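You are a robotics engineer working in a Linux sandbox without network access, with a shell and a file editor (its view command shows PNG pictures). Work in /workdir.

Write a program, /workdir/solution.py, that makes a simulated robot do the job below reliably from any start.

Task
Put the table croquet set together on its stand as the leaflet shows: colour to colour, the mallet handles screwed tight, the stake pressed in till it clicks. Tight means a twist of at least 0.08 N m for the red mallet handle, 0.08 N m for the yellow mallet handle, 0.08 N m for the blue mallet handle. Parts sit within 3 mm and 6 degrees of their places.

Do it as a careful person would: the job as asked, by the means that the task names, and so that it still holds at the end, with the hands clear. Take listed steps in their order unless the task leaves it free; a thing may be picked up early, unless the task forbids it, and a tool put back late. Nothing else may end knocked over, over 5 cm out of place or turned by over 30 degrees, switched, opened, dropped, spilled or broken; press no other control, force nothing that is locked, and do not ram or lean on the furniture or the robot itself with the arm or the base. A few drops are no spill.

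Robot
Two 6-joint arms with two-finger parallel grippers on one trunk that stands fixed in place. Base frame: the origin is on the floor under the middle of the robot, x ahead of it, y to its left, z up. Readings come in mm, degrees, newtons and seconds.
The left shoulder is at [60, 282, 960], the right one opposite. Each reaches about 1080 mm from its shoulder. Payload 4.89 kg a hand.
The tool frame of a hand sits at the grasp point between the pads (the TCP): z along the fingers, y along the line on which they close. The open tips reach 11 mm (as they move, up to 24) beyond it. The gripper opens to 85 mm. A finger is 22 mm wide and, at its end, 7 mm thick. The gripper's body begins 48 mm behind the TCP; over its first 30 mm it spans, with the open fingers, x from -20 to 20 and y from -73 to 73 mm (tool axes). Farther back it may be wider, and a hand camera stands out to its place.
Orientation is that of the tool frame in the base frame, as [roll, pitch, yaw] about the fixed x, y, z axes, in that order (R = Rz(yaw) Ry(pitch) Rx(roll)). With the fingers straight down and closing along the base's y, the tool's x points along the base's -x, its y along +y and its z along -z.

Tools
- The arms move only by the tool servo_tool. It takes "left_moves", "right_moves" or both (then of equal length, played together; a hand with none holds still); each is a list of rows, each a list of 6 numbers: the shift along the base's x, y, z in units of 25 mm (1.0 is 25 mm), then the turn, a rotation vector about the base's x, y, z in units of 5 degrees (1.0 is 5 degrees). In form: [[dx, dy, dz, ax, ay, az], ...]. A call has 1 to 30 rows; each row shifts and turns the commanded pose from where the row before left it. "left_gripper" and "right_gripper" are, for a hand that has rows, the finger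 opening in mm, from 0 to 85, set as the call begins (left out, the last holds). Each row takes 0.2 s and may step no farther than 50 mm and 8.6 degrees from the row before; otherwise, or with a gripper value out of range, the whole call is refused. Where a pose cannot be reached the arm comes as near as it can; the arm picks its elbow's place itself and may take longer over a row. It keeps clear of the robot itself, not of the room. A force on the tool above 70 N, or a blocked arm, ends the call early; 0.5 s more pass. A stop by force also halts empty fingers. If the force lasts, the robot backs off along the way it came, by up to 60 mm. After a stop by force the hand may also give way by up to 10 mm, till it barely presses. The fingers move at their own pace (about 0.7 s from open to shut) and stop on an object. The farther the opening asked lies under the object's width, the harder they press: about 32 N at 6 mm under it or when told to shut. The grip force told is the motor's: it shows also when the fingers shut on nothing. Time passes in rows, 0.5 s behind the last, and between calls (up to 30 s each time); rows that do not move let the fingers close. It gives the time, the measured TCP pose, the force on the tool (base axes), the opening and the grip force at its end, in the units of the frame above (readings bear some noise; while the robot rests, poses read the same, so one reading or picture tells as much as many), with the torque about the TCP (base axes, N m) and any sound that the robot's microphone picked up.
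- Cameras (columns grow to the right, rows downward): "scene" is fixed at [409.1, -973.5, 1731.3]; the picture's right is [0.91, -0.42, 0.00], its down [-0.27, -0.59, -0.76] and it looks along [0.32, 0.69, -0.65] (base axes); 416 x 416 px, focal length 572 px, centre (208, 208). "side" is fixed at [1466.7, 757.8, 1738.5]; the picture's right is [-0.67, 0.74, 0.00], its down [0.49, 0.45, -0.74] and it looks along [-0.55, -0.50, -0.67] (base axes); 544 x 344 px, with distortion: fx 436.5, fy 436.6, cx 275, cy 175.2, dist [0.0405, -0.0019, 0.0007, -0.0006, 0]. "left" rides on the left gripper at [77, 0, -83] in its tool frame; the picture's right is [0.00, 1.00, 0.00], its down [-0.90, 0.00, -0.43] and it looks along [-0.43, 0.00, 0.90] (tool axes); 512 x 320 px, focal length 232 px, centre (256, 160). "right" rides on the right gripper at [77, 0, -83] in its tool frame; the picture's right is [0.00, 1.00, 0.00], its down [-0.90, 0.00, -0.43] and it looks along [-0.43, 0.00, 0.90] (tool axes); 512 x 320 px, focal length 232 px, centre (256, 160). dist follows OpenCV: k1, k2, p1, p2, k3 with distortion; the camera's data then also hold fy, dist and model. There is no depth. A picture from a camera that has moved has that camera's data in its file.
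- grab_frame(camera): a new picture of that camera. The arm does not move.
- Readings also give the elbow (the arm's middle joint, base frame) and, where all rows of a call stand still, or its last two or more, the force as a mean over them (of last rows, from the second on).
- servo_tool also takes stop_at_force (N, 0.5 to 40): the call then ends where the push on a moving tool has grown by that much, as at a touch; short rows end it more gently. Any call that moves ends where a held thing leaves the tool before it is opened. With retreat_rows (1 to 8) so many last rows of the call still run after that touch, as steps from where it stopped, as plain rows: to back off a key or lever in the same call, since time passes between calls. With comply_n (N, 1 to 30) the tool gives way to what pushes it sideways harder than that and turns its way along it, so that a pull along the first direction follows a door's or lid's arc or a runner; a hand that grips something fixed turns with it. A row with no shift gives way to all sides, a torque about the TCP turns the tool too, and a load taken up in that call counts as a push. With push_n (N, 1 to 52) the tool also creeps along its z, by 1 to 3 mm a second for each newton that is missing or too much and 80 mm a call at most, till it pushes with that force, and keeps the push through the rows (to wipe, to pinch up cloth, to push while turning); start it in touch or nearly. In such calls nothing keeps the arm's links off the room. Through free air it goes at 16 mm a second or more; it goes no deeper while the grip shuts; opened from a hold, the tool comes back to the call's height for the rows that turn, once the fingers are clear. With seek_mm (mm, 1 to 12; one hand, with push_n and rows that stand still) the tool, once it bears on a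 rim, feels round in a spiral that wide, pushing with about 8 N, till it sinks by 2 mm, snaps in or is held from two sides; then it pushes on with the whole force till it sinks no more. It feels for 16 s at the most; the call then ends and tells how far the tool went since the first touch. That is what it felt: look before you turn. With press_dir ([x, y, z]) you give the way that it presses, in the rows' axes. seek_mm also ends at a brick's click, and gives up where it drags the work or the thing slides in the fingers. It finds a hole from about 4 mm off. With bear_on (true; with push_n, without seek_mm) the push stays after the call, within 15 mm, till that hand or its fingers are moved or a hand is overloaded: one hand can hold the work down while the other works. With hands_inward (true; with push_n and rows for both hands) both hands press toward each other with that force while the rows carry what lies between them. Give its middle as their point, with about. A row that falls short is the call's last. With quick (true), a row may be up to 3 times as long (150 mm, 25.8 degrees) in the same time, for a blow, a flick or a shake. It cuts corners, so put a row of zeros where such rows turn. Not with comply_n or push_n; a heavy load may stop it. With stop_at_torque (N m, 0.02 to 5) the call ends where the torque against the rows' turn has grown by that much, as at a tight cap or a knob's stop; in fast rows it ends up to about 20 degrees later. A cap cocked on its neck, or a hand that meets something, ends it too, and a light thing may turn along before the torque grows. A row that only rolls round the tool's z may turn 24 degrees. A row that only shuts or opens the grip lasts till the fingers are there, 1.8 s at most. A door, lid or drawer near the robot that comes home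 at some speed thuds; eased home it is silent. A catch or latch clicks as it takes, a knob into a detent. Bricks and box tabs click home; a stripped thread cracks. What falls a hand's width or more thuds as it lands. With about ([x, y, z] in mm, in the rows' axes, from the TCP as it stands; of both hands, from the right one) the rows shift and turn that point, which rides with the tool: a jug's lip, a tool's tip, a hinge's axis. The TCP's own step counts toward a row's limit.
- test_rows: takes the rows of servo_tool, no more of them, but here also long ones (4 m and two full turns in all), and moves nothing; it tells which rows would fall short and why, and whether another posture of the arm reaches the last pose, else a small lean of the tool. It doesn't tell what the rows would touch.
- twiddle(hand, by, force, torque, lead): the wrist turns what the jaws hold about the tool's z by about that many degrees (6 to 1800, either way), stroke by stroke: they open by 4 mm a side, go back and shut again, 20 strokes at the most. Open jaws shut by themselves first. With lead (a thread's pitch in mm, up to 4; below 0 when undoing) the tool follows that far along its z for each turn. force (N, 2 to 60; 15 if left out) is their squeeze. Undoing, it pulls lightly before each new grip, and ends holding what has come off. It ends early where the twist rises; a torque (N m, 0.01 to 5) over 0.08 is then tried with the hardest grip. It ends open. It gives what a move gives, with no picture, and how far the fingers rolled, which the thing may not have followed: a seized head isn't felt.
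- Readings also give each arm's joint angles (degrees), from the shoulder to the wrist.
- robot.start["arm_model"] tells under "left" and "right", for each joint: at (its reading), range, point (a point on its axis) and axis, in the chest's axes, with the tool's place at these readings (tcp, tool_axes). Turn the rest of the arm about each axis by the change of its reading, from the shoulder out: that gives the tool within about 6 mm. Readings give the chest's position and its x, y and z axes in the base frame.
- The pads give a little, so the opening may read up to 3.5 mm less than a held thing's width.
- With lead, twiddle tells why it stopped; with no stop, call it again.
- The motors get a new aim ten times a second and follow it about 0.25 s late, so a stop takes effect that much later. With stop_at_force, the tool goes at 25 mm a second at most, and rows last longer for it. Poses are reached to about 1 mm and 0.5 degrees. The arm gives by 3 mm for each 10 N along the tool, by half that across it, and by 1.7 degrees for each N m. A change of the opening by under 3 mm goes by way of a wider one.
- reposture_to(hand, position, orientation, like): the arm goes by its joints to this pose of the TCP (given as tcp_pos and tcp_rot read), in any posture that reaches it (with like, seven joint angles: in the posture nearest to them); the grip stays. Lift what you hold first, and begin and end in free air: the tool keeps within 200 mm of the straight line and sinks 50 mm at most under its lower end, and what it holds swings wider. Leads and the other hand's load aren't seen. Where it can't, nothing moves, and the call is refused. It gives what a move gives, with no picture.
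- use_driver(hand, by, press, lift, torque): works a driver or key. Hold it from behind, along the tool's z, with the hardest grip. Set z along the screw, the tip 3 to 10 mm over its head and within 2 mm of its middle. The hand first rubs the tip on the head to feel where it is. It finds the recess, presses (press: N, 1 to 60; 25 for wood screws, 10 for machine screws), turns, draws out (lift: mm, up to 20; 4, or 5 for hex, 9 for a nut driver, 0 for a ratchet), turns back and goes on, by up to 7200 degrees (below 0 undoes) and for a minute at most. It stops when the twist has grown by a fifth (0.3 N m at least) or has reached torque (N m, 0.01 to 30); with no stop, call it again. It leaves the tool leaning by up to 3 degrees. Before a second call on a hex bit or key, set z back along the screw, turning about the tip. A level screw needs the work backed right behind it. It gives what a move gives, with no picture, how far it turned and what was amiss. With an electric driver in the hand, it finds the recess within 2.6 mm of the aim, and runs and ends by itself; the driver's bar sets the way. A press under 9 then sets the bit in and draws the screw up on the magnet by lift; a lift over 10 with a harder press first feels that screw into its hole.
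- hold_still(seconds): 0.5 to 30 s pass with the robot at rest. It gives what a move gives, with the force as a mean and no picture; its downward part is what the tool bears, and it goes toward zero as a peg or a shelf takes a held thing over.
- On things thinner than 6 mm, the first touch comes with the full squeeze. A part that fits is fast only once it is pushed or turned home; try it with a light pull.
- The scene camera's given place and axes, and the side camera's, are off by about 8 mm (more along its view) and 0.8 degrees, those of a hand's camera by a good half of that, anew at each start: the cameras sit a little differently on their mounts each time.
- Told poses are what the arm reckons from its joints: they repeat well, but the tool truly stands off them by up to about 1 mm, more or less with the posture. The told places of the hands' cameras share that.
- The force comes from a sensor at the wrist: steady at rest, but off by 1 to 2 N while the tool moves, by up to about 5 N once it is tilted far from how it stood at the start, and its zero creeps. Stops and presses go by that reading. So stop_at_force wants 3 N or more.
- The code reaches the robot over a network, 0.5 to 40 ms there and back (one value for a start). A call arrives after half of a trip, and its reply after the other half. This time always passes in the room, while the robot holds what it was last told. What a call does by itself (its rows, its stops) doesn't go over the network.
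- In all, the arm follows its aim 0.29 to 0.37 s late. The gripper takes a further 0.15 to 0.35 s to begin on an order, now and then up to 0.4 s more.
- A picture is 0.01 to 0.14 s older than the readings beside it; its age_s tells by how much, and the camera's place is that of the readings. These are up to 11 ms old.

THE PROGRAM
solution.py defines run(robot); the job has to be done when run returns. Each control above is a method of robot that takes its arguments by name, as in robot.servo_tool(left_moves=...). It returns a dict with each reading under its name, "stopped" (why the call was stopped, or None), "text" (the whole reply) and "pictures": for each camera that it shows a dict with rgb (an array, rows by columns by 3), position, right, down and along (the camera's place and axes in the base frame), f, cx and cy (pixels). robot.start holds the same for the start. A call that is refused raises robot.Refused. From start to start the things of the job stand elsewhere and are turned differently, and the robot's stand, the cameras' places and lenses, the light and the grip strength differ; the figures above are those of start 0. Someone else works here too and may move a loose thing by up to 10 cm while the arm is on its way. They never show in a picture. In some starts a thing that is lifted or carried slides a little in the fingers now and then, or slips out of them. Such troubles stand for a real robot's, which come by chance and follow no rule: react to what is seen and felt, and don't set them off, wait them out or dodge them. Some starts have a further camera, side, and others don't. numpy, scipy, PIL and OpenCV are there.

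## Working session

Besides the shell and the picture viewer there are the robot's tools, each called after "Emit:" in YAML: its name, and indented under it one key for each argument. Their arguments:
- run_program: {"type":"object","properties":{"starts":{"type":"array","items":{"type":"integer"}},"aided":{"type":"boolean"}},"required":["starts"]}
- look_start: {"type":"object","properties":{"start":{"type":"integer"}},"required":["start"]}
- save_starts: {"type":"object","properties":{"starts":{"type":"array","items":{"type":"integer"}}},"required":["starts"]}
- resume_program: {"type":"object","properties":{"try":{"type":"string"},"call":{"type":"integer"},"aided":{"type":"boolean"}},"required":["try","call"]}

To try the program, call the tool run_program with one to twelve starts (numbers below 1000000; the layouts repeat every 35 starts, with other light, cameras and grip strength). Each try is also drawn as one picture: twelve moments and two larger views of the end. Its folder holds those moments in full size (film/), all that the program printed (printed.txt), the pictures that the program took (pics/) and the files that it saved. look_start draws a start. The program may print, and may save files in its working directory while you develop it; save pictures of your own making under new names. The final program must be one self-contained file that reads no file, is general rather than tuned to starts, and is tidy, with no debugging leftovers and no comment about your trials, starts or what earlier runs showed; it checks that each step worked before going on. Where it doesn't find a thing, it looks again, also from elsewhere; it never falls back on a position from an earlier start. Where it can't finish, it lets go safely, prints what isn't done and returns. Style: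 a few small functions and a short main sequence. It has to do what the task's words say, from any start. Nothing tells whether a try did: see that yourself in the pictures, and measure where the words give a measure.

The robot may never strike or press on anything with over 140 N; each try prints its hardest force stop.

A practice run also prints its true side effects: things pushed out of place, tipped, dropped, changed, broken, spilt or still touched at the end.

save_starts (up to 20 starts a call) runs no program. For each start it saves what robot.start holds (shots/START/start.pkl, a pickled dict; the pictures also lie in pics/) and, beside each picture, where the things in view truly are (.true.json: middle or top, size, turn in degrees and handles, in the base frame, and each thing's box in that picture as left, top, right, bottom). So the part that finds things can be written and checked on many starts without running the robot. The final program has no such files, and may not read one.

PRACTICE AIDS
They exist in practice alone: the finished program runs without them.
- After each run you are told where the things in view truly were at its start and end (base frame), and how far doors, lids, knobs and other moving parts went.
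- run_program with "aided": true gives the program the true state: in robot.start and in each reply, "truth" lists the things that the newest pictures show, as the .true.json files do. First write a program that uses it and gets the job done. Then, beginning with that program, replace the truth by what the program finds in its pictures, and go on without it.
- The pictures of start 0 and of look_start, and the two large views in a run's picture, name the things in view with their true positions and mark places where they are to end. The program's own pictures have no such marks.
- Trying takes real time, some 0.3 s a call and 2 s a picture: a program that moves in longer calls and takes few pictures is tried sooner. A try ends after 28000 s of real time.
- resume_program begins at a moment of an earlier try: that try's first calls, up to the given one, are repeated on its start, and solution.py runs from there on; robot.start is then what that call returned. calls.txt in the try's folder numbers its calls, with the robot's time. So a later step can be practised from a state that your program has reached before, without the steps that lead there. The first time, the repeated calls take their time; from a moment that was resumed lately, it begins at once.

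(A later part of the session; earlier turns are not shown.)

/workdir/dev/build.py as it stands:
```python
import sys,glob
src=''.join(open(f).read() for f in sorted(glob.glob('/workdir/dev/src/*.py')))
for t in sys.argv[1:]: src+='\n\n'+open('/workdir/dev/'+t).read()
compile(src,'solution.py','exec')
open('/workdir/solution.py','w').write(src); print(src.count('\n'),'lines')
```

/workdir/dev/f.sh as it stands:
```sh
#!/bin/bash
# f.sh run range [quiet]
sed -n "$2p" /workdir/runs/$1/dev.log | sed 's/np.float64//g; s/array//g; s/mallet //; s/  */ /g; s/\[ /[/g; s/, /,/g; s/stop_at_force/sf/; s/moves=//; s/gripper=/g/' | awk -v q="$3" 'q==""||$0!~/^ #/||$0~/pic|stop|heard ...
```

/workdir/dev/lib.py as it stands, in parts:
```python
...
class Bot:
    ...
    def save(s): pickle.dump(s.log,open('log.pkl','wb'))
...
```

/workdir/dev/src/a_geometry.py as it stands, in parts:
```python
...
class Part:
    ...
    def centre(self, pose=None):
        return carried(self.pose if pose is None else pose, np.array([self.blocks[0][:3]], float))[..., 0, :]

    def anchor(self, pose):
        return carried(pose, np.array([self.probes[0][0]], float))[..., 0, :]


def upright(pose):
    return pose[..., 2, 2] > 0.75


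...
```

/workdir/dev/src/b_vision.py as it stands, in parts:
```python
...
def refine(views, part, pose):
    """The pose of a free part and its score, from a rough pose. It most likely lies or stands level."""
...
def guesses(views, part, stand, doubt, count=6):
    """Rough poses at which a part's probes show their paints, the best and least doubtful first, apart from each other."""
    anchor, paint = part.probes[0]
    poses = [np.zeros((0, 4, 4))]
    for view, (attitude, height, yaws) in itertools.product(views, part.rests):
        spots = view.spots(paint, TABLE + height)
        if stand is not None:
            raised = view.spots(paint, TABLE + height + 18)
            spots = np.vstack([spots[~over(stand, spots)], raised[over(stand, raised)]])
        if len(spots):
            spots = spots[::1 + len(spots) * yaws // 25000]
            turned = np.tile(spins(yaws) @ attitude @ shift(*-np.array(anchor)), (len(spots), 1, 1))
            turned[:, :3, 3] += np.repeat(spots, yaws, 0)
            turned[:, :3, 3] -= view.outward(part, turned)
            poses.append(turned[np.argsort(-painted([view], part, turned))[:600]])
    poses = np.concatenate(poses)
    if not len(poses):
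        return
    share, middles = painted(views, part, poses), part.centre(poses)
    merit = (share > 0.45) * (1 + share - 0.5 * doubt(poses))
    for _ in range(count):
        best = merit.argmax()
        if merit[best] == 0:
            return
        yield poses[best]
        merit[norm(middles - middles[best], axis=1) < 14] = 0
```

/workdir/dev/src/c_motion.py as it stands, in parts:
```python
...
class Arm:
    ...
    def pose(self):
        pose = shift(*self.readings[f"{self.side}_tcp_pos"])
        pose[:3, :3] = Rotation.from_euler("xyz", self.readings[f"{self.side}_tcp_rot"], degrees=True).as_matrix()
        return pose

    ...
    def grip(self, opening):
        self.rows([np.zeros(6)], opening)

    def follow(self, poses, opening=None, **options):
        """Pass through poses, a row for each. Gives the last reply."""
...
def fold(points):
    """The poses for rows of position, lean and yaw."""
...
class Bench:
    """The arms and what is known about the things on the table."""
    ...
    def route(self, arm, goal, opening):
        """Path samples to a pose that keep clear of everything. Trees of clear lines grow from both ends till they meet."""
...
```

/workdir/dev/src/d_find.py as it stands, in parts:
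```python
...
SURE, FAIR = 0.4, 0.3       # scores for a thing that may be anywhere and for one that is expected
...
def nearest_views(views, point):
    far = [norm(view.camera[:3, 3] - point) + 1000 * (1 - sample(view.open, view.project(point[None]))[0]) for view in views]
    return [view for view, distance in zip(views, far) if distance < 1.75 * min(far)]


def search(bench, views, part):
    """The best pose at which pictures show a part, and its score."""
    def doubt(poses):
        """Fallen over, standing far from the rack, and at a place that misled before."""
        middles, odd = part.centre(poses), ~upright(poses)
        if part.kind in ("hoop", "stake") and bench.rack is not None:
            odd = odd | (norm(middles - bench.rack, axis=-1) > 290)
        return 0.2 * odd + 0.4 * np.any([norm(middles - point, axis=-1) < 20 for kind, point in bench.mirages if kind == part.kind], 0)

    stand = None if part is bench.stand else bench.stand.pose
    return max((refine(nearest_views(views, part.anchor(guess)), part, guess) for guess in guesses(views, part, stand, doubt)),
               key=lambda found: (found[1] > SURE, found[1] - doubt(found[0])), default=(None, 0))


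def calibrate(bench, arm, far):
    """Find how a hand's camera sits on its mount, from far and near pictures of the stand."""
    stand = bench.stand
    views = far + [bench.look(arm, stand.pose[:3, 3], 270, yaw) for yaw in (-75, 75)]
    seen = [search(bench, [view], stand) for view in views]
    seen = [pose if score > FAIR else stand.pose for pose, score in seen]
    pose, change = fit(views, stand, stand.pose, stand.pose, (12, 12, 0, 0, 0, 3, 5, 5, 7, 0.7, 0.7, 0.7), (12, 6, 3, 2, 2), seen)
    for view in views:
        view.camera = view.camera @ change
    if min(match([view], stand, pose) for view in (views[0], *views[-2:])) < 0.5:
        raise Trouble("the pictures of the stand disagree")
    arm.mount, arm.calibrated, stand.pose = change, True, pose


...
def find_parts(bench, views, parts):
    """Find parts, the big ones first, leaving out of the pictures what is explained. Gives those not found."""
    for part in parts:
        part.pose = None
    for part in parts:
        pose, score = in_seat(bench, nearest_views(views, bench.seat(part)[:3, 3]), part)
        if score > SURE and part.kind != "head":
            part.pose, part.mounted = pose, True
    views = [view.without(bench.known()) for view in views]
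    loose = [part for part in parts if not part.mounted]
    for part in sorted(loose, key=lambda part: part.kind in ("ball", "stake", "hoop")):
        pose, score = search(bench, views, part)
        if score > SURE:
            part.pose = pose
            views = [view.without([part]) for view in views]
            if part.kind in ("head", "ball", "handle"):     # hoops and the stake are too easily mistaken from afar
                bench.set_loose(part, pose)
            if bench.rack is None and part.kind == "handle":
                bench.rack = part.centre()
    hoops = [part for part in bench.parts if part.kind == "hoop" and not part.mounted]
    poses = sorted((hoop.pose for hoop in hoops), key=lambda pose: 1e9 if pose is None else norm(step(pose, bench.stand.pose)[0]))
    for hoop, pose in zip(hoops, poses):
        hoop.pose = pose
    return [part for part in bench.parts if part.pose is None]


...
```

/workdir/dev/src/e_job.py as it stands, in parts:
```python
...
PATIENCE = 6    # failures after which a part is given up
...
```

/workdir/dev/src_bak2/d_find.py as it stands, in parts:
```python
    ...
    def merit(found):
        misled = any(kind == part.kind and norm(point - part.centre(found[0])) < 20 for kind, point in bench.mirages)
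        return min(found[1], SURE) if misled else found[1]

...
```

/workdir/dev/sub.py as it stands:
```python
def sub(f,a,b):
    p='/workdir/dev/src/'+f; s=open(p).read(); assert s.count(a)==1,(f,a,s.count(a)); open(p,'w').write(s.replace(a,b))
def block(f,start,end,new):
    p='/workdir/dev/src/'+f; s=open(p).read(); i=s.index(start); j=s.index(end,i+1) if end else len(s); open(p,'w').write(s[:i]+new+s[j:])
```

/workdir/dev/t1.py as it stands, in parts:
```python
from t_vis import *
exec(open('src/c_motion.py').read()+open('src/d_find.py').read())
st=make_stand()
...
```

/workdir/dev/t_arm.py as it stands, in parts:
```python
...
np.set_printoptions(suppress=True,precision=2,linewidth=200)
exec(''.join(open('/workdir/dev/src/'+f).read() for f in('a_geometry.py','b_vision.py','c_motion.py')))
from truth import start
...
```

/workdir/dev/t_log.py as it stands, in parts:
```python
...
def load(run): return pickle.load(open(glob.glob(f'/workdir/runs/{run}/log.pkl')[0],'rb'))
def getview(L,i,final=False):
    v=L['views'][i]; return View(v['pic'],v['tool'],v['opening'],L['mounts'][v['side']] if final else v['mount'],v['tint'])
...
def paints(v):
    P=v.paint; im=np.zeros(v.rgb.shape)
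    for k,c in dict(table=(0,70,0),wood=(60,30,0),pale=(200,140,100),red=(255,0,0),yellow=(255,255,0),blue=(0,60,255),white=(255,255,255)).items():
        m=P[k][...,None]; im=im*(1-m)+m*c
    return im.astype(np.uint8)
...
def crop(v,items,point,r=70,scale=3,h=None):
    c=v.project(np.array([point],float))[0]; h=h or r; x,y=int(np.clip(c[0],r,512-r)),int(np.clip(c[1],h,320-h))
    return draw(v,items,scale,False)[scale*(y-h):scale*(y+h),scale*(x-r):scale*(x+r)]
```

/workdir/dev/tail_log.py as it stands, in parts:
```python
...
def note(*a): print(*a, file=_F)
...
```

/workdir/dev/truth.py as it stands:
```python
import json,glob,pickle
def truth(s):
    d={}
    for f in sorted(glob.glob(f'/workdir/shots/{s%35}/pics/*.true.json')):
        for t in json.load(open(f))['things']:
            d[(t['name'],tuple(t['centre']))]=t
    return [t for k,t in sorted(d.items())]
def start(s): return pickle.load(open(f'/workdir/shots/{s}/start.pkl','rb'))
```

```bash
cd /workdir/dev; ls /workdir/runs/027_start6 /workdir/runs/027_start6/film; for s in 114 116 41 6; do echo == $s; ./f.sh 027_start$s 1,3000 q | grep -E "sound|FAILED|TROUBLE|NO PLAN|leg_tip|best_slide|real time|thud" | tr '\n' ';' | sed 's/leg_tip/lt/g; s/[()]//g'; echo;  ./f.sh 027_start$s 1,3000 q | grep "in_seat hoop" | tail -4 ; done
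```

```text
/workdir/runs/027_start6:
calls.txt
dev.log
film
film.png
log.pkl
pics
printed.txt
solution.py

/workdir/runs/027_start6/film:
00_0s.png
01_28s.png
02_53s.png
03_93s.png
04_120s.png
05_150s.png
06_204s.png
07_252s.png
08_358s.png
09_512s.png
10_665s.png
11_817s.png
== 114
best_slide [-45.,-15.,0.],[0.,0.,-18.] ;best_slide [-135.,0.,0.],[0.,0.,18.] ;lt 1.0,-1.5,0 ;lt 0.5,-1.625,0 ;lt 1.5,-0.375,0 ;lt -1.5,-1.625,0 ;real time 1145 cpu 48;
in_seat hoop 1 [0.82] [-0.4 0.1 0. ] lean 2.7 at [737. -14. 794.] err [0. 0.2 -0.2] tilt 2.5/2 dyaw 0.3 
in_seat hoop 2 [0.75] [-0.1 0.1 -0. ] lean 2.6 at [737. 45. 794.] err [-0.2 0.5 -0.2] tilt 2.4/3 dyaw 0.3 
in_seat hoop 3 [0.69] [-0.2 0. 0. ] lean -2.5 at [739. 138. 794.] err [0.4 0.5 -0.2] tilt 2.7/3 dyaw 0.3 
in_seat hoop 4 [0.75] [-0.1 -0. -0. ] lean 0.3 at [738. 196. 794.] err [0.5 0.5 -0.2] tilt 0.1/0 dyaw 0.3 
== 116
best_slide [-75.,15.,0.],[0.,0.,0.] ;best_slide [15.,-15.,0.],[0.,0.,-27.] ;lt 0.0,1.625,0 ;lt 2.0,-0.125,0 ;lt 2.75,1.75,0 ;sound hold [-2.8 -1.7 76.9] ;lt 0.25,-1.375,0 ;see TROUBLE the hoop is not where it was [0.02,0.09,0.07,0.17,0.09,0.11,0.13];study TROUBLE the hoop is not where it was [0.02,0.09,0.07,0.17,0.09,0.11,0.13];grasp TROUBLE the hoop is not where it was [0.35,0.02,0.09,0.07,0.17,0.09,0.11,0.13];FAILED the hoop is not where it was;lt 2.25,1.0,0 ;sound hold [-2.6 -1.1 76.7] ;lt -0.25,-0.375,0 ;real time 1339 cpu 80;
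in_seat hoop 1 [0.69] [0.1 -0.1 -0.1] lean 2.4 at [889. -25. 794.] err [0.9 -1.3 -0.1] tilt 2.4/2 dyaw -0.1 
in_seat hoop 2 [0.62] [0.2 0. 0. ] lean 2.2 at [836. -1. 794.] err [0.3 -1.5 -0. ] tilt 2.2/2 dyaw -0.2 
in_seat hoop 3 [0.57] [0.1 0. -0. ] lean 2.5 at [751. 39. 794.] err [0.2 -1.8 -0.1] tilt 2.5/3 dyaw -0.2 
in_seat hoop 4 [0.61] [-0. -0. 0.] lean 1.3 at [699. 65. 794.] err [0.3 -1.5 0. ] tilt 1.3/2 dyaw -0.2 
== 41
lt -2.5,-0.875,0 ;sound hold [2.6 0.9 76.3] ;lt 0.0,-0.5,0 ;lt -0.75,0.25,0 ;lt 0.75,-0.625,0 ;lt 0.75,-0.125,0 ;real time 1009 cpu 32;
in_seat hoop 1 [0.6] [0.1 -0. 0. ] lean -2.0 at [605. 52. 794.] err [-1.7 -0.6 -0. ] tilt 2.0/2 dyaw -0.2 
in_seat hoop 2 [0.71] [-0. -0. -0.] lean 2.1 at [626. -2. 794.] err [-1.7 -0.6 -0. ] tilt 2.1/2 dyaw -0.2 
in_seat hoop 3 [0.59] [0. -0.1 -0. ] lean 0.5 at [656. -91. 794.] err [-1.4 -1.1 -0. ] tilt 0.5/0 dyaw -0.2 
in_seat hoop 4 [0.64] [-0. -0. -0.1] lean 1.8 at [675. -146. 794.] err [-1. -1.6 -0.1] tilt 1.8/2 dyaw -0.2 
== 6
lt 0.75,-0.125,0 ;lt -1.5,-0.125,0 ;lt -1.0,0.75,0 ;lt 0.75,1.25,0 ;real time 1091 cpu 36;
in_seat hoop 2 [0.49] [0. -0.1 -0. ] lean 0.3 at [627. -3. 794.] err [-0.3 -0.7 -0. ] tilt 0.3/0 dyaw -0.1 
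in_seat hoop 3 [0.34] [-0. 0. 0.] lean 1.7 at [658. -91. 794.] err [-0.1 -1.3 -0. ] tilt 1.7/2 dyaw -0.1 
in_seat hoop 4 [0.49] [-0. -0.1 -0. ] lean -2.5 at [674. -147. 794.] err [0.2 -1. -0.1] tilt 2.5/3 dyaw -0.2 
in_seat hoop 3 [0.75] [-0. 0. -0.] lean 1.7 at [658. -91. 794.] err [-0.2 -0.7 -0. ] tilt 1.7/2 dyaw -0.1 
```

```bash
cd /workdir/dev; ./f.sh 027_start116 1,3000 q | grep -E "^search hoop|see hoop|=====|plan hoop 4|FAIL" | cut -c1-150 | tail -42
```

```text
===== survey real 182
search hoop 1 [0.59,0.57,0.48,0.46,0.54,0.24] [802. -237. 782.] tilt 0 
search hoop 2 [0.57,0.48,0.46,0.54,0.24,0.23] [802. -347. 782.] tilt 0 
search hoop 3 [0.48,0.46,0.54,0.24,0.23,0.21] [727. -347. 782.] tilt 0 
search hoop 4 [0.48,0.46,0.24,0.23,0.21,0.15] [727. -236. 782.] tilt 0 
===== install yellow ball real 291
===== install blue ball real 319
===== install red handle real 360
===== survey real 360
search hoop 1 [0.51,0.61,0.62,0.55,0.36,0.41] [802. -237. 782.] tilt 0 
search hoop 2 [0.51,0.62,0.55,0.36,0.41,0.28] [727. -347. 782.] tilt 0 
search hoop 3 [0.51,0.62,0.36,0.41,0.28,0.27] [802. -347. 782.] tilt 0 
search hoop 4 [0.62,0.36,0.41,0.28,0.27,0.18] [585. 601. 782.] tilt 0 
===== install yellow handle real 669
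===== install blue handle real 816
===== install hoop 1 real 964
search hoop 1 [0.32,0.29,0.54,0.25,0.11,0.11] [802. -236. 782.] tilt 0 
see hoop 1 [0.54,0.32,0.29,0.54,0.25,0.11,0.11] at [802. -236. 782.] err [-1.6 -0.9 0. ] tilt 0.1/2 dyaw -1.3 
===== install hoop 2 real 1007
see hoop 2 [0.79] at [727. -348. 782.] err [-1.4 -3.5 0. ] tilt 0.1/2 dyaw -0.8 
===== install hoop 3 real 1057
see hoop 3 [0.79] at [801. -350. 782.] err [-1.6 -5.2 0. ] tilt 0.1/2 dyaw -0.7 
===== install hoop 4 real 1116
plan hoop 4 left hold [-8.5 0. 81.2] z [0.5,0.0,-0.87] w 3 o 21 
search hoop 4 [0.49,0.41,0.12,0.11,0.05,0.09] [579. 494. 782.] tilt 0 
see hoop 4 [0.0,0.49,0.41,0.12,0.11,0.05,0.09] at [579. 494. 782.] err [-172.2 452.7 -12. ] tilt 0.1/3 dyaw -63.1 
plan hoop 4 left hold [0. -0. 76.5] z [-0.0,0.0,-1.0] w 3 o 21 
search hoop 4 [0.44,0.07,0.1,0.16,0.09,0.35] [573. 568. 782.] tilt 0 
see hoop 4 [0.25,0.44,0.07,0.1,0.16,0.09,0.35] at [573. 568. 782.] err [-178.5 527.5 -12. ] tilt 0.0/3 dyaw 22.9 
plan hoop 4 left hold [-0. 0. 76.5] z [0.0,0.0,-1.0] w 3 o 21 
search hoop 4 [0.09,0.07,0.17,0.09,0.11,0.13] [661. 366. 747.] tilt 90 
FAILED the hoop is not where it was
===== recover hoop 4 real 1132
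===== survey real 1132
search hoop 4 [0.51,0.45,0.36,0.22,0.45,0.15] [726. -237. 782.] tilt 0 
===== install hoop 4 real 1177
plan hoop 4 right hold [-0. 0. 76.5] z [0.0,0.0,-1.0] w 3 o 21 
search hoop 4 [0.59,0.53,0.61,0.4,0.39,0.17] [727. -234. 782.] tilt 0 
see hoop 4 [0.55,0.59,0.53,0.61,0.4,0.39,0.17] at [727. -234. 782.] err [-1.2 1.3 0. ] tilt 0.1/2 dyaw -1.2 
plan hoop 4 right hold [0. -0. 76.5] z [-0.0,0.0,-1.0] w 3 o 21 
see hoop 4 [0.62] at [727. -233. 782.] err [-1.2 1.7 0. ] tilt 0.1/2 dyaw -1.1 
===== install stake real 1257
```

```bash
cd /workdir/dev; python3 - <<'E'
from sub import *
block('d_find.py','def search(','def calibrate(','''def enough(part):
    """The score from which a part counts as found. Thin wire shows poorly from afar."""
    return FAIR if part.kind == "hoop" else SURE


def search(bench, views, part):
    """The best pose at which pictures show a part, and its score."""
    def doubt(poses):
        """For lying on its side, for a place that misled before, and for standing where no rack holds it up."""
        middles, standing = part.centre(poses), upright(poses)
        misled = np.any([norm(middles - point, axis=-1) < 20 for kind, point in bench.mirages if kind == part.kind], 0)
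        racked = bench.rack is None or norm(middles - bench.rack, axis=-1) < 270
        return 0.2 * ~standing + 0.4 * misled + {"hoop": 5, "stake": 0.3}.get(part.kind, 0) * (standing > racked)

    stand = None if part is bench.stand else bench.stand.pose
    return max((refine(nearest_views(views, part.anchor(guess)), part, guess) for guess in guesses(views, part, stand, doubt)),
               key=lambda found: (found[1] > enough(part), found[1] - doubt(found[0])), default=(None, 0))


''')
sub('d_find.py','''        pose, score = search(bench, views, part)
        if score > SURE:''','''        pose, score = search(bench, views, part)
        if score > enough(part):''')
sub('b_vision.py','if merit[best] == 0:','if merit[best] <= 0:')
E
cat > tail_drop.py <<'E'
_travel = Bench.travel
_DROPS = None
def _drop_travel(self, arm, goal, opening=None):
    global _DROPS
    if _DROPS is None:
        _DROPS = dict(_PLANS[int(abs(arm.robot.start['left_tcp_pos'][0]) * 10) % len(_PLANS)]); note('DROPS', _DROPS)
    if arm.load and arm.load[0].name in _DROPS:
        path = fold(self.route(arm, goal, arm.opening)); k = int(len(path) * _DROPS.pop(arm.load[0].name))
        if k: arm.follow(path[:k][::-2][::-1])
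        note('INJECT drop', arm.load[0].name, arm.pose[:3, 3]); arm.grip(arm.opening + 8); arm.grip(0)
    return _travel(self, arm, goal, opening)
Bench.travel = _drop_travel
def next_part(bench):
    return next((p for p in bench.parts if p.name in _NAMES and not p.done and p.failures < PATIENCE), None)
_NAMES = ('red mallet head', 'yellow mallet head', 'red ball', 'red mallet handle', 'yellow mallet handle', 'hoop 1', 'stake')
_PLANS = [{'red mallet head': 0.3, 'red ball': 0.1, 'red mallet handle': 0.6, 'stake': 0.5, 'hoop 1': 0.5}]
_MAXFAIL = 12
E
python3 build.py tail_log.py tail_job.py tail_drop.py; grep -l "slipped" /workdir/runs/*/printed.txt | head; grep -h "left the tool" /workdir/runs/*/dev.log | wc -l
```

```text
1503 lines
/workdir/runs/021_start41/printed.txt
/workdir/runs/023_start114/printed.txt
/workdir/runs/023_start154/printed.txt
5
```

Emit:
run_program:
  starts: [36,40]
  aided: true

```text
start 36: the program ran to its end; ended at 1054 s after 388 calls; force stops 0; side effects: none; picture: runs/028_start36/film.png
truly, at the start (base frame, mm): croquet stand middle [750.0, 47.0, 758.0], turned 85.0 degrees; red mallet head middle [785.0, 426.0, 761.0], turned -166.0 degrees; red croquet ball middle [899.0, 308.0, 764.0], turned 102.0 degrees; yellow mallet head middle [859.0, 381.0, 761.0], turned -176.0 degrees; yellow croquet ball middle [613.0, 81.0, 756.0], turned 21.0 degrees; blue mallet head middle [936.0, 167.0, 753.0], turned 56.0 degrees; blue croquet ball middle [626.0, 196.0, 756.0], turned -171.0 degrees; wire hoop middle [679.0, -235.0, 782.0], turned -90.0 degrees; wire hoop middle [754.0, -235.0, 782.0], turned -90.0 degrees; wire hoop middle [678.0, -345.0, 782.0], turned -90.0 degrees; wire hoop middle [753.0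, -345.0, 782.0], turned -90.0 degrees; red mallet handle middle [865.0, -320.0, 849.0], turned -90.0 degrees; yellow mallet handle middle [865.0, -200.0, 849.0], turned -90.0 degrees; blue mallet handle middle [865.0, -260.0, 849.0], turned -90.0 degrees; striped stake middle [865.0, -380.0, 803.0], turned -90.0 degrees; croquet parts board middle [784.0, 368.0, 746.0], turned -87.0 degrees
truly, at the end (base frame, mm): croquet stand middle [750.0, 47.0, 758.0], turned 85.0 degrees; red mallet head middle [692.0, -36.0, 773.0], turned 86.0 degrees; red croquet ball middle [748.0, -42.0, 778.0], turned 63.0 degrees; yellow mallet head middle [700.0, 51.0, 773.0], turned 86.0 degrees; yellow croquet ball middle [613.0, 81.0, 756.0], turned 21.0 degrees; blue mallet head middle [936.0, 167.0, 753.0], turned 56.0 degrees; blue croquet ball middle [626.0, 196.0, 756.0], turned -171.0 degrees; wire hoop middle [681.0, -231.0, 782.0], turned -91.0 degrees; wire hoop middle [797.0, -63.0, 794.0], turned 85.0 degrees; wire hoop middle [679.0, -341.0, 782.0], turned -91.0 degrees; wire hoop middle [754.0, -343.0, 782.0], turned -91.0 degrees; red mallet handle middle [692.0, -36.0, 875.0], turned 121.0 degrees; yellow mallet handle middle [700.0, 51.0, 875.0], turned -63.0 degrees; blue mallet handle middle [867.0, -260.0, 849.0], turned -91.0 degrees; striped stake middle [808.0, 41.0, 816.0], turned -58.0 degrees; croquet parts board middle [784.0, 368.0, 746.0], turned -87.0 degrees
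truly, parts that move: toaster cancel button slides from 0 (shut) to 2 (open) mm: -0 at the start, -0 to -0 on the way, -0 at the end
red mallet head: it slipped out of the fingers
red ball: it slipped out of the fingers
red mallet handle: it slipped out of the fingers
red mallet handle: no way was found to take it
hoop 1: it slipped out of the fingers
stake: it slipped out of the fingers
stake: it was not found
stake: it does not sit in its place
Not done: blue mallet head, yellow ball, blue ball, blue mallet handle, hoop 2, hoop 3, hoop 4

start 40: the program ran to its end; ended at 1146 s after 483 calls; force stops 0; side effects: none; picture: runs/028_start40/film.png
truly, at the start (base frame, mm): croquet stand middle [861.0, 96.0, 758.0], turned 82.0 degrees; red mallet head middle [674.0, 565.0, 758.0], turned 85.0 degrees; red croquet ball middle [749.0, 532.0, 764.0], turned -110.0 degrees; yellow mallet head middle [843.0, 488.0, 761.0], turned -142.0 degrees; yellow croquet ball middle [692.0, -5.0, 756.0], turned 75.0 degrees; blue mallet head middle [926.0, 327.0, 761.0], turned -14.0 degrees; blue croquet ball middle [827.0, 303.0, 764.0], turned -4.0 degrees; wire hoop middle [722.0, -180.0, 782.0], turned -93.0 degrees; wire hoop middle [797.0, -184.0, 782.0], turned -93.0 degrees; wire hoop middle [717.0, -290.0, 782.0], turned -93.0 degrees; wire hoop middle [792.0, -293.0, 782.0], turned -93.0 degrees; red mallet handle middle [904.0, -274.0, 849.0], turned -93.0 degrees; yellow mallet handle middle [910.0, -154.0, 849.0], turned -93.0 degrees; blue mallet handle middle [907.0, -214.0, 849.0], turned -93.0 degrees; striped stake middle [902.0, -334.0, 803.0], turned -93.0 degrees; croquet parts board middle [816.0, -240.0, 751.0], turned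 -93.0 degrees
truly, at the end (base frame, mm): croquet stand middle [799.0, 35.0, 758.0], turned 82.0 degrees; red mallet head middle [738.0, -44.0, 773.0], turned -98.0 degrees; red croquet ball middle [792.0, -53.0, 778.0], turned 82.0 degrees; yellow mallet head middle [750.0, 42.0, 773.0], turned 83.0 degrees; yellow croquet ball middle [692.0, -5.0, 756.0], turned 75.0 degrees; blue mallet head middle [926.0, 327.0, 761.0], turned -14.0 degrees; blue croquet ball middle [827.0, 303.0, 764.0], turned -4.0 degrees; wire hoop middle [718.0, -179.0, 782.0], turned -92.0 degrees; wire hoop middle [800.0, -135.0, 756.0], turned -179.0 degrees; wire hoop middle [713.0, -289.0, 782.0], turned -92.0 degrees; wire hoop middle [793.0, -293.0, 782.0], turned -92.0 degrees; red mallet handle middle [819.0, -199.0, 764.0], turned 180.0 degrees; yellow mallet handle middle [750.0, 42.0, 875.0], turned -84.0 degrees; blue mallet handle middle [904.0, -212.0, 849.0], turned -93.0 degrees; striped stake middle [899.0, -332.0, 803.0], turned -92.0 degrees; croquet parts board middle [813.0, -238.0, 751.0], turned -92.0 degrees
red mallet head: it slipped out of the fingers
red ball: it slipped out of the fingers
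red mallet handle: it slipped out of the fingers
red mallet handle: the fingers did not close on it
red mallet handle: the fingers did not close on it
red mallet handle: the handle is not where it was
red mallet handle: the fingers did not close on it
red mallet handle: the fingers did not close on it
hoop 1: it slipped out of the fingers
hoop 1: the fingers did not close on it
hoop 1: the fingers did not close on it
ABORT the fingers did not close on it
```

```bash
cd /workdir/dev; W=190 ./f.sh 028_start40 1,3000 | sed -n '/INJECT drop red handle/,$p' | grep -v "^in_seat\|^search \(blue\|yellow\|hoop\|stake\|stand\)" | grep -v "F \[.*o -\?0\.[0-9]$" | head -75
```

```text
INJECT drop red handle [818.9 -160.1 1030.2]
 #168 t371 R1 Rg23.9 -> [818.9,-160.1,1030.2] [180,15,-169] F [0.0,0.6,-0.6] o 24.3
FAILED it slipped out of the fingers
===== recover red handle real 568
===== survey real 568
 #173 pic 52 left
 #175 pic 53 left
 #177 pic 54 left
 #179 pic 55 right
 #181 pic 56 right
 #183 pic 57 right
search red handle [0.0,0.0,0.12,0.0,0.44,0.03] [825. -198. 755.] tilt 90 
===== install red handle real 616
===== survey real 616
 #185 pic 58 left
 #187 pic 59 left
 #189 pic 60 left
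 #191 pic 61 right
 #193 pic 62 right
 #195 pic 63 right
search red handle [0.0,0.2,0.0,0.0,0.46,0.03] [825. -198. 755.] tilt 90 
best_slide 0 
plan red handle right hold [-18. 0. 70.] z [1.0,-0.0,-0.0] w 12 o 30 
 #196 t447 R20 Rg30.0 -> [840.5,-169.6,842.8] [180,0,-119] F [-0.3,0.2,-0.4] o 30.0
 #197 pic 64 right
see red handle [0.6] at [822. -199. 755.] err [0.4 0.5 -8.7] tilt 90.1/85 
 #198 t448 R4 -> [838.1,-172.7,813.4] [180,0,-120] F [-0.1,0.4,-0.1] o 30.0
 #199 t450 R5 sf=6 -> [838.4,-172.7,789.0] [180,0,-120] F [-0.3,0.2,0.8] o 30.0 stopped in row 3 (right hand): the force on the tool changed by as much as was asked; the commanded pose now l
 #200 t451 R1 Rg30.0 -> [838.4,-172.7,789.1] [-180,0,-120] F [-0.4,0.4,0.8] o 30.0
 #201 t453 R6 -> [837.3,-173.2,858.9] [-180,0,-120] F [0.3,0.5,-0.1] o 30.0
plan red handle right hold [-18. 0. 70.] z [1.0,-0.0,-0.0] w 12 o 20 
 #202 t455 R1 Rg20.0 -> [837.3,-173.2,858.9] [-180,0,-120] F [0.1,0.7,0.2] o 20.0
 #203 t456 R3 -> [838.3,-172.7,843.0] [-180,0,-120] F [0.1,0.8,0.3] o 20.0
 #204 pic 65 right
see red handle [0.62] at [822. -199. 755.] err [0.3 0.7 -9. ] tilt 90.1/85 
 #205 t458 R4 -> [837.2,-172.5,813.3] [-180,0,-120] F [0.4,0.3,0.2] o 20.0
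 #206 t460 R5 sf=6 -> [838.8,-173.5,781.5] [180,0,-120] F [1.3,0.3,0.3] o 20.0 stopped in row 4 (right hand): the force on the tool changed by as much as was asked; the commanded pose now li
 #207 t461 R1 Rg20.0 -> [838.8,-173.4,781.6] [-180,0,-120] F [0.9,0.2,-0.5] o 20.0
 #208 t463 R6 -> [838.3,-173.5,851.5] [-180,0,-120] F [0.7,0.1,-0.5] o 20.0
grasp TROUBLE the fingers did not close on it [0.6,0.62]
FAILED the fingers did not close on it
===== recover red handle real 716
===== survey real 716
 #210 pic 66 left
 #212 pic 67 left
 #214 pic 68 left
 #217 pic 69 right
 #219 pic 70 right
 #221 pic 71 right
search red handle [0.15,0.0,0.0,0.31,0.0,0.44] [824. -198. 756.] tilt 90 
===== install red handle real 759
===== survey real 759
 #223 pic 72 left
 #225 pic 73 left
 #227 pic 74 left
 #229 pic 75 right
 #231 pic 76 right
 #233 pic 77 right
search red handle [0.0,0.2,0.0,0.0,0.48,0.32] [824. -198. 756.] tilt 90 
best_slide 0 
plan red handle right hold [-18. 0. 70.] z [1.0,-0.0,-0.0] w 12 o 30 
 #234 t532 R19 Rg30.0 -> [838.9,-169.7,843.1] [180,0,-119] F [0.1,0.6,0.0] o 30.0
 #235 pic 78 right
see red handle [0.61] at [822. -200. 755.] err [-0.2 0.5 -8.8] tilt 90.1/85 
 #236 t533 R4 -> [837.5,-173.0,814.0] [-180,0,-120] F [0.0,0.3,-0.3] o 30.0
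 #237 t535 R5 sf=6 -> [837.3,-171.9,789.3] [-180,0,-120] F [0.1,0.9,1.3] o 30.0 stopped in row 3 (right hand): the force on the tool changed by as much as was asked; the commanded pose now l
 #238 t536 R1 Rg30.0 -> [837.3,-171.8,789.4] [-180,0,-120] F [-0.2,0.5,0.5] o 30.0
 #239 t538 R6 -> [836.9,-172.8,858.9] [-180,0,-120] F [0.6,1.3,-0.6] o 30.0
plan red handle right hold [-18. 0. 70.] z [1.0,-0.0,-0.0] w 12 o 20 
 #240 t540 R1 Rg20.0 -> [836.9,-172.8,858.9] [-180,0,-120] F [0.6,0.6,-0.5] o 20.0
 #241 t541 R3 -> [836.9,-172.7,843.0] [180,0,-120] F [0.0,0.4,0.7] o 20.0
 #242 pic 79 right
see red handle [0.63] at [822. -199. 755.] err [-0.3 0.9 -9.1] tilt 90.0/85 
 #243 t542 R4 -> [837.7,-172.4,813.1] [-180,0,-120] F [-0.2,0.8,-0.2] o 20.0
 #244 t545 R5 sf=6 -> [837.5,-172.9,782.3] [180,0,-120] F [0.4,0.1,-0.2] o 20.0 stopped in row 4 (right hand): the force on the tool changed by as much as was asked; the commanded pose now l
```

View /workdir/runs/028_start40/film.png

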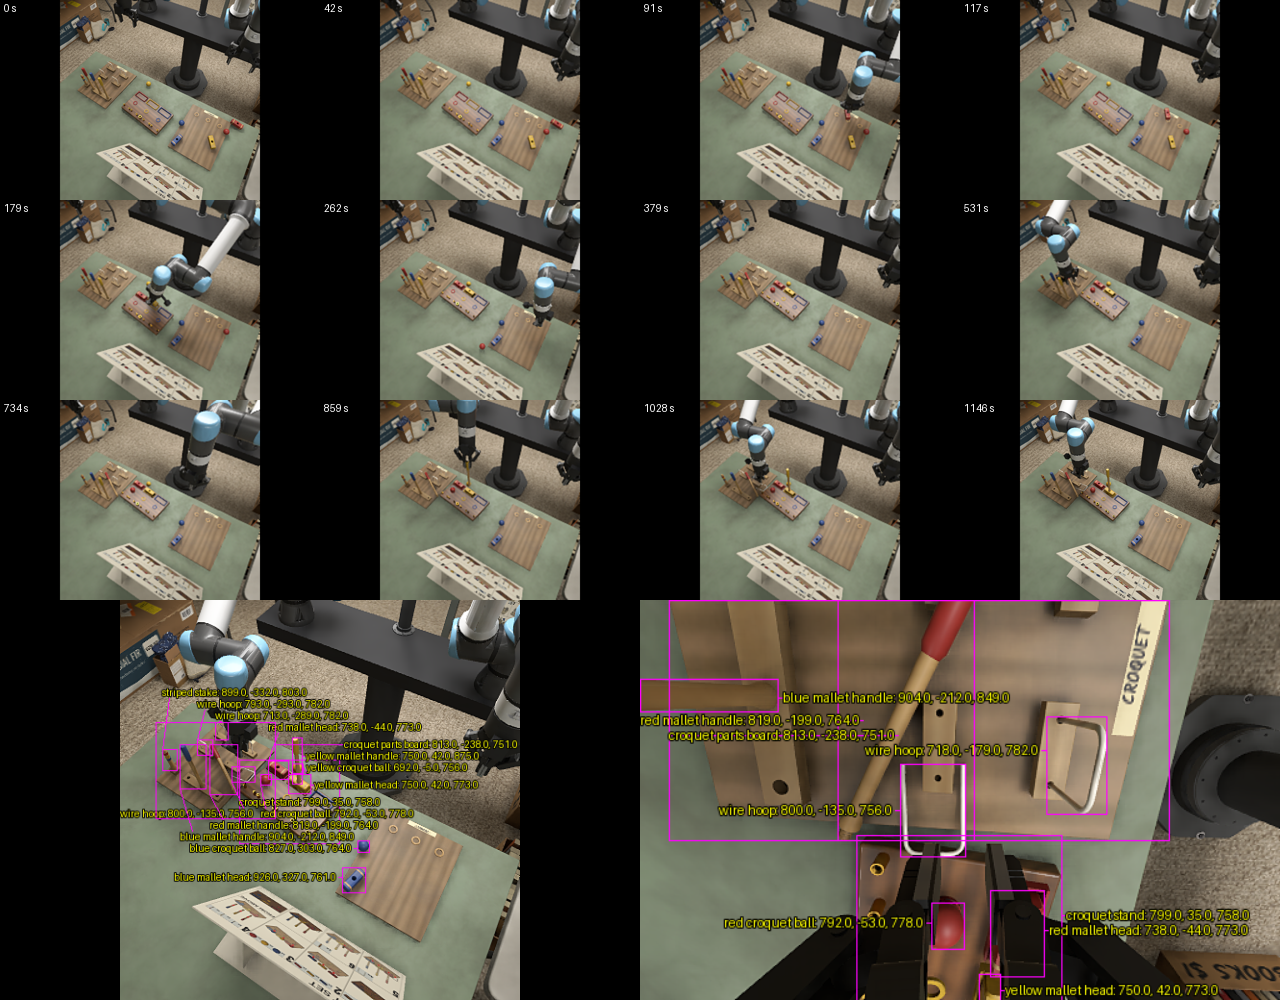

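```bash
cd /workdir/dev; grep -H "left the tool\|thud" /workdir/runs/02[0-7]*/dev.log /workdir/runs/01*/dev.log 2>/dev/null | sed 's/.*runs.//; s/dev.log//; s/  */ /g' | cut -c1-210; for r in 021_start41 023_start114 023_start154; do echo $r; grep -h slipped /workdir/runs/$r/printed.txt; done;  W=150 ./f.sh 028_start40 1,3000 | sed -n '/INJECT drop hoop/,$p' | grep "hoop 1\|stopped" | grep -v "^search" | head -12; W=150 ./f.sh 028_start36 1,3000 q| sed -n '/INJECT drop red handle/,$p' | grep -v "^in_seat\| pic \|^search \(blue\|yellow\|hoop [234]\|stand\)\|see stand" | cut -c1-150 | head -70
```

```text
021_start41/: #222 t547 Rmoves=1 Rgripper=0.0 -> [738.9, -7.9, 811.7] [-178, -13, -162] F [-1.4, 0.4, 1.7] o 0.0 stopped in row 1 (right hand): the held thing left the tool; the commanded pose is now the measur
021_start41/: #710 t1808 Rmoves=24 -> [654.8, -410.4, 1069.1] [180, 0, -179] F [-0.4, 1.8, 0.7] o 0.0 heard: thud stopped in row 23 (right hand): the held thing left the tool; the commanded pose is now the meas
023_start114/: #338 t820 Rmoves=23 -> [660.8, -459.8, 1090.1] [180, 0, 180] F [0.6, 0.7, -0.4] o 0.0 heard: thud stopped in row 23 (right hand): the held thing left the tool; the commanded pose is now the measu
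023_start114/: #339 t822 Lmoves=1 Lgripper=0.0 -> [660.6, 460.7, 1089.5] [180, 0, 180] F [0.1, -0.8, 0.2] o 0.0 heard: thud, thud, thud
023_start154/: #73 t147 Lmoves=6 -> [656.7, 496.6, 827.4] [176, 13, 152] F [-0.7, 1.4, 0.1] o 0.0 stopped in row 6 (left hand): the held thing left the tool; the commanded pose is now the measured one
025_start114/: #130 t293 Lmoves=26 -> [886.8, 127.5, 880.9] [164, 0, 63] F [-0.3, -0.9, 1.1] o 4.8 heard: thud, thud
027_start116/: #42 t112 Lmoves=6 -> [903.6, -78.4, 805.3] [-180, 26, -178] F [-0.6, 0.5, 0.7] o 33.9 stopped in row 3 (left hand): the held thing left the tool; the commanded pose is now the measured one
021_start41
hoop 1: it slipped out of the fingers
023_start114
hoop 4: it slipped out of the fingers
023_start154
blue mallet head: it slipped out of the fingers
INJECT drop hoop 1 [816.6 -129.6 875.6]
===== recover hoop 1 real 1580
===== install hoop 1 real 1628
plan hoop 1 right hold [21. 21.7 27.8] z [-0.0,-0.97,-0.26] w 3 o 21 
see hoop 1 [0.96] at [801. -136. 757.] err [0.6 -0.6 1.1] tilt 80.6/80 dyaw -0.1 
 #424 t1030 R5 sf=6 -> [779.1,-144.8,785.6] [-178,-6,-89] F [0.8,0.6,0.8] o 20.8 stopped in row 3 (right hand): the force on the tool changed by as mu
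plan hoop 1 right hold [21. 21.7 27.8] z [-0.0,-0.97,-0.26] w 3 o 21 
see hoop 1 [0.94] at [801. -136. 757.] err [0.8 -0.5 0.9] tilt 80.6/80 dyaw -0.1 
 #430 t1038 R5 sf=6 -> [779.3,-144.2,785.7] [-179,-6,-89] F [0.0,0.9,-0.1] o 20.8 stopped in row 3 (right hand): the force on the tool changed by as m
===== recover hoop 1 real 1675
===== install hoop 1 real 1716
plan hoop 1 right hold [21. 21.7 27.8] z [-0.0,-0.97,-0.26] w 3 o 21 
INJECT drop red handle [771. -180.5 1024. ]
FAILED it slipped out of the fingers
===== recover red handle real 421
===== survey real 421
search red handle [0.0,0.23,0.0,0.04,0.22,0.62] [849. -89. 746.] tilt 90 
search hoop 1 [0.74,0.64,0.6,0.47,0.3,0.2] [752. -344. 782.] tilt 0 
search stake [0.69,0.22,0.01,0.13,0.3,0.31] [865. -380. 803.] tilt 0 
===== install red handle real 475
plan red handle right hold [-21. 0. 110.] z [1.0,0.0,0.0] w 12 o 30 
see red handle [0.64] at [849. -90. 737.] err [-0.3 0.9 -10.9] tilt 82.6/90 
plan red handle NO PLAN of 72 
search red handle [0.13,0.1,0.08,0.46,0.0,0.07] [851. -88. 747.] tilt 90 
see red handle [0.45,0.13,0.1,0.08,0.46,0.0,0.07] at [845. -88. 734.] err [-3.7 3.1 -13.9] tilt 82.6/90 
plan red handle NO PLAN of 72 
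grasp TROUBLE no way was found to take it [0.64,0.45,0.13,0.1,0.08,0.46,0.0,0.07]
FAILED no way was found to take it
===== recover red handle real 499
===== survey real 499
search red handle [0.15,0.0,0.0,0.0,0.63,0.04] [849. -90. 746.] tilt 90 
search hoop 1 [0.71,0.6,0.54,0.57,0.35,0.37] [751. -344. 782.] tilt 0 
search stake [0.65,0.0,0.06,0.3,0.29,0.22] [864. -380. 803.] tilt 0 
===== install red handle real 547
plan red handle right hold [-21. 0. 110.] z [1.0,0.0,0.0] w 12 o 30 
see red handle [0.57] at [848. -90. 745.] err [-0.5 0.5 -2.5] tilt 89.9/90 
grasp red handle tare -0.8 o 11.5 
plan red handle left hold [-2.6 0. 187.7] z [0.26,0.0,-0.97] w 16 o 34 
hold_out right [650.1 -14.5 889.1] z [0.23,0.54,-0.81] 
plan red handle left hold [-2.6 0. 187.7] z [0.26,0.0,-0.97] w 16 o 34 
study red handle at [653. -11. 866.] err [0.7 0.1 -2.7] tilt 54.5/55 
grasp red handle tare -1.0 o 16.0 
see_load [0.75] at [691. -35. 930.] err [1.8 0.1 -1.4] tilt 1.0/0 hold [1.1 2.8 186.9] 
 #184 t480 twiddle by=720 force=20 lead=3 torque=0.13 -> [692.6,-34.7,973.4] [180,-1,159] F [1.6,-0.2,-0.4] o 23.7 fingers rolled: 720.0 strokes: 6
 #185 t517 twiddle by=720 force=20 lead=3 torque=0.13 -> [692.3,-35.5,971.2] [-180,-1,150] F [1.2,0.1,-0.7] o 24.3 fingers rolled: 363.0 strokes: 5 st
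===== install yellow handle real 783
plan yellow handle right hold [-0. 0. 188.] z [0.0,0.0,-1.0] w 16 o 34 
see yellow handle [0.85] at [865. -199. 849.] err [-0.1 0.7 0. ] tilt 0.1/0 
grasp yellow handle tare -0.6 o 16.0 
see_load [0.63] at [702. 53. 929.] err [-0.3 1.3 -0.2] tilt 0.2/0 hold [-0.6 0.5 187.5] 
 #208 t613 twiddle by=720 force=20 lead=3 torque=0.13 -> [700.5,51.7,973.9] [180,0,-156] F [0.4,0.3,0.0] o 23.2 fingers rolled: 720.0 strokes: 6
 #209 t651 twiddle by=720 force=20 lead=3 torque=0.13 -> [700.5,50.4,971.8] [180,-1,-166] F [0.3,0.2,0.1] o 23.7 fingers rolled: 353.0 strokes: 5 stop
===== install hoop 1 real 959
plan hoop 1 right hold [0. -0. 76.5] z [-0.0,0.0,-1.0] w 3 o 21 
search hoop 1 [0.55,0.16,0.42,0.43,0.15,0.08] [751. -234. 782.] tilt 0 
see hoop 1 [0.53,0.55,0.16,0.42,0.43,0.15,0.08] at [751. -235. 782.] err [-2.7 0.2 0. ] tilt 0.1/2 dyaw -1.5 
grasp hoop 1 tare -0.4 o 3.2 
INJECT drop hoop 1 [773.4 -154.6 875.2]
FAILED it slipped out of the fingers
===== recover hoop 1 real 987
===== survey real 987
search hoop 1 [0.62,0.7,0.92,0.4,0.36,0.34] [799. -167. 750.] tilt 99 
search stake [0.65,0.16,0.3,0.16,0.28,0.27] [863. -380. 803.] tilt 0 
===== install hoop 1 real 1036
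plan hoop 1 right hold [21. 22.5 22. ] z [-0.0,-1.0,-0.0] w 3 o 21 
see hoop 1 [0.95] at [799. -167. 750.] err [-0.5 0.5 0.7] tilt 99.4/101 dyaw -0.2 
 #242 t722 R5 sf=6 -> [782.0,-179.6,774.3] [-177,10,105] F [-0.3,0.6,1.3] o 20.8 stopped in row 5 (right hand): the force on the tool changed by as mu
grasp hoop 1 tare -0.8 o 3.2 
plan hoop 1 left hold [-2.6 0. 76.2] z [0.26,-0.0,-0.97] w 3 o 21 
hold_out right [703.7 10. 1064.3] z [0.61,0.69,-0.4] 
plan hoop 1 left hold [-2.6 0. 76.2] z [0.26,-0.0,-0.97] w 3 o 21 
study hoop 1 at [732. 21. 1075.] err [2.8 3.3 -1. ] tilt 34.4/35 dyaw 17.8 
grasp hoop 1 tare 0.7 o 3.2 
leg_tip ((-0.25),(0.0),0) 
see_load [] at [796. -64. 840.] err [0. 0.5 0.8] tilt 0.1/1 dyaw 0.4 hold [2.7 0.4 76.4] 
===== install stake real 1154
plan stake right hold [-0. 0. 98.] z [0.0,0.0,-1.0] w 14 o 32 
see stake [0.65] at [863. -380. 803.] err [0.2 1.3 0. ] tilt 0.1/0 
grasp stake tare -0.3 o 14.1 
INJECT drop stake [794.8 -203.7 991.2]
 #276 t800 R1 Rg22.1 -> [794.8,-203.7,991.2] [-178,3,-179] F [0.1,-0.3,0.2] o 22.4 heard: thud
FAILED it slipped out of the fingers
```

```bash
cd /workdir/dev; W=170 ./f.sh 028_start36 1,3000 q| sed -n '/INJECT drop stake/,$p' | grep -v "^in_seat \(red\|yellow\|hoop\)\| pic \|^search \(blue\|yellow\|hoop\|stand\)\|see stand" | head -50; W=170 ./f.sh 028_start36 1,3000 q| sed -n '/INJECT drop red head/,/install yellow head/p' | grep -v "^in_seat\| pic \|^search \(blue\|yellow\|hoop\|stand\|stake\|red b\|red ha\)\|see stand" | head -20;  W=170 ./f.sh 028_start40 1,3000 q| sed -n '/INJECT drop red head/,/install yellow head/p' | grep -v "^in_seat\| pic \|^search \(blue\|yellow\|hoop\|stand\|stake\|red b\|red ha\)\|see stand" | head -20
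```

```text
INJECT drop stake [794.8 -203.7 991.2]
 #276 t800 R1 Rg22.1 -> [794.8,-203.7,991.2] [-178,3,-179] F [0.1,-0.3,0.2] o 22.4 heard: thud
FAILED it slipped out of the fingers
===== recover stake real 1198
===== survey real 1198
search stake [0.0,0.0,0.32,0.28,0.27,0.06] [687. 37. 765.] tilt 90 
search stake [0.07,0.01,0.01,0.33,0.32,0.32] [687. 40. 765.] tilt 90 
search stake [0.09,0.29,0.32,0.29,0.22,0.35] [721. 57. 764.] tilt 90 
FAILED it was not found
FAILED it was not found
===== install stake real 1332
===== survey real 1332
search stake [0.06,0.22,0.03,0.29,0.32,0.38] [772. -147. 749.] tilt 90 
search stake [0.22,0.09,0.19,0.28,0.34,0.42] [772. -148. 749.] tilt 90 
plan stake right hold [-19. 0. 45.] z [1.0,-0.0,-0.0] w 14 o 32 
see stake [0.65] at [772. -149. 751.] err [-0.8 1.4 -1.1] tilt 90.1/97 
grasp stake tare -0.6 o 13.6 
plan stake left hold [-3.1 0. 97.6] z [0.26,0.0,-0.97] w 14 o 32 
hold_out right [744.4 19. 998.3] z [0.24,0.64,-0.73] 
plan stake left hold [-2.7 -1.6 97.6] z [0.22,0.13,-0.97] w 14 o 32 
study stake at [748. 42. 986.] err [0.6 3.7 -3.3] tilt 54.8/61 
grasp stake tare -0.2 o 14.4 
see_load [0.64] at [810. 44. 863.] err [-1.3 0.4 1.9] tilt 5.7/6 hold [2. -1.8 96.3] 
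see_load [0.64] at [808. 42. 861.] err [-1.1 0.7 2.2] tilt 0.3/1 hold [2.3 -1.7 96.3] 
 #363 t998 L9 sf=20 -> [808.9,44.0,860.3] [-180,-20,-126] F [-0.8,0.1,11.9] o 14.1 heard: snap
in_seat stake [0.16] [0. -0.3 0. ] lean -0.2 at [808. 41. 816.] err [-0.4 0.4 0. ] tilt 0.2/0 
FAILED it does not sit in its place
===== recover stake real 1517
===== survey real 1517
in_seat stake [0.71] [-0.3 0. -0. ] lean -0.0 at [807. 42. 816.] err [-1. 0.7 -0. ] tilt 0.1/0 
===== install stake real 1558
in_seat stake [0.61] [-0.2 -0.2 0.1] lean -0.1 at [808. 41. 816.] err [-0.4 0.3 0.1] tilt 0.2/0 
in_seat stake [0.59] [-0.2 -0.1 -0.1] lean -0.0 at [808. 42. 816.] err [-0. 0.7 -0.1] tilt 0.1/0 
real time 1595 cpu 106

INJECT drop red head [756.4 287.5 841.5]
FAILED it slipped out of the fingers
===== recover red head real 147
===== survey real 147
search red head [0.62,0.42,0.26,0.15,0.3,0.28] [756. 289. 761.] tilt 0 
===== install red head real 185
plan red head left hold [0. -0. 24.] z [-0.0,0.0,-1.0] w 26 o 44 
see red head [0.56] at [756. 288. 759.] err [0.4 -0.2 -2. ] tilt 0.0/0 dyaw -0.1 
grasp red head tare 0.3 o 25.9 
see_load [0.52] at [692. -35. 819.] err [-0.2 -0. -1.9] tilt 0.1/0 dyaw 0.1 hold [-0.6 -0.1 24.1] 
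===== install yellow head real 232
INJECT drop red head [710.8 403.5 829.4]
FAILED it slipped out of the fingers
===== recover red head real 148
===== survey real 148
search red head [0.73,0.33,0.36,0.26,0.23,0.39] [700. 401. 762.] tilt 0 
===== install red head real 187
plan red head left hold [0. -0. 24.] z [-0.0,0.0,-1.0] w 26 o 44 
see red head [0.72] at [705. 401. 758.] err [2.7 1.4 -4.6] tilt 11.9/4 dyaw 1.3 
plan red head left hold [0. -0. 24.] z [-0.0,0.0,-1.0] w 26 o 44 
see red head [0.76] at [702. 401. 762.] err [0. 0.6 -1.2] tilt 7.4/4 dyaw 0.5 
grasp red head tare -0.8 o 25.9 
see_load [0.57] at [799. 16. 818.] err [-0.7 -0.8 -0.9] tilt 0.3/3 dyaw -1.0 hold [-0.6 -0.3 24.4] 
===== install yellow head real 235
```

```bash
cd /workdir/dev; W=170 ./f.sh 028_start36 1,3000 q| sed -n '/INJECT drop stake/,$p' | grep " pic \|search stake" | head -16 | awk '{printf "%s %s %s; ", $2,$3,$4}'; cat > q3.py <<'E'
from t5 import *
from PIL import Image
L=load(sys.argv[1]); pt=np.array(eval(sys.argv[2]),float); ims=[]
for i in map(int,sys.argv[3:]):
    v=getview(L,i); a=crop(v,[],pt,45,4); v2=copy.copy(v); v2.rgb=paints(v).astype(np.float32)
    for k,c in (('red band',(255,0,0)),('blue band',(0,60,255))): m=v.paint[k][...,None]; v2.rgb=v2.rgb*(1-m)+m*c
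    ims.append(np.vstack([a,crop(v2,[],pt,45,4)]))
Image.fromarray(np.hstack(ims)).save('/tmp/a.png')
E

```

```text
pic 70 left; pic 71 left; pic 72 left; pic 73 right; pic 74 right; pic 75 right; stake [0.0,0.0,0.32,0.28,0.27,0.06] [687.; pic 76 left; pic 77 left; pic 78 left; pic 79 right; pic 80 right; pic 81 right; stake [0.07,0.01,0.01,0.33,0.32,0.32] [687.; pic 82 left; pic 83 left; 
```

```bash
cd /workdir/dev; python3 q3.py 028_start36 772,-149,752 73 74 79 80
```

```text
(no output)
```

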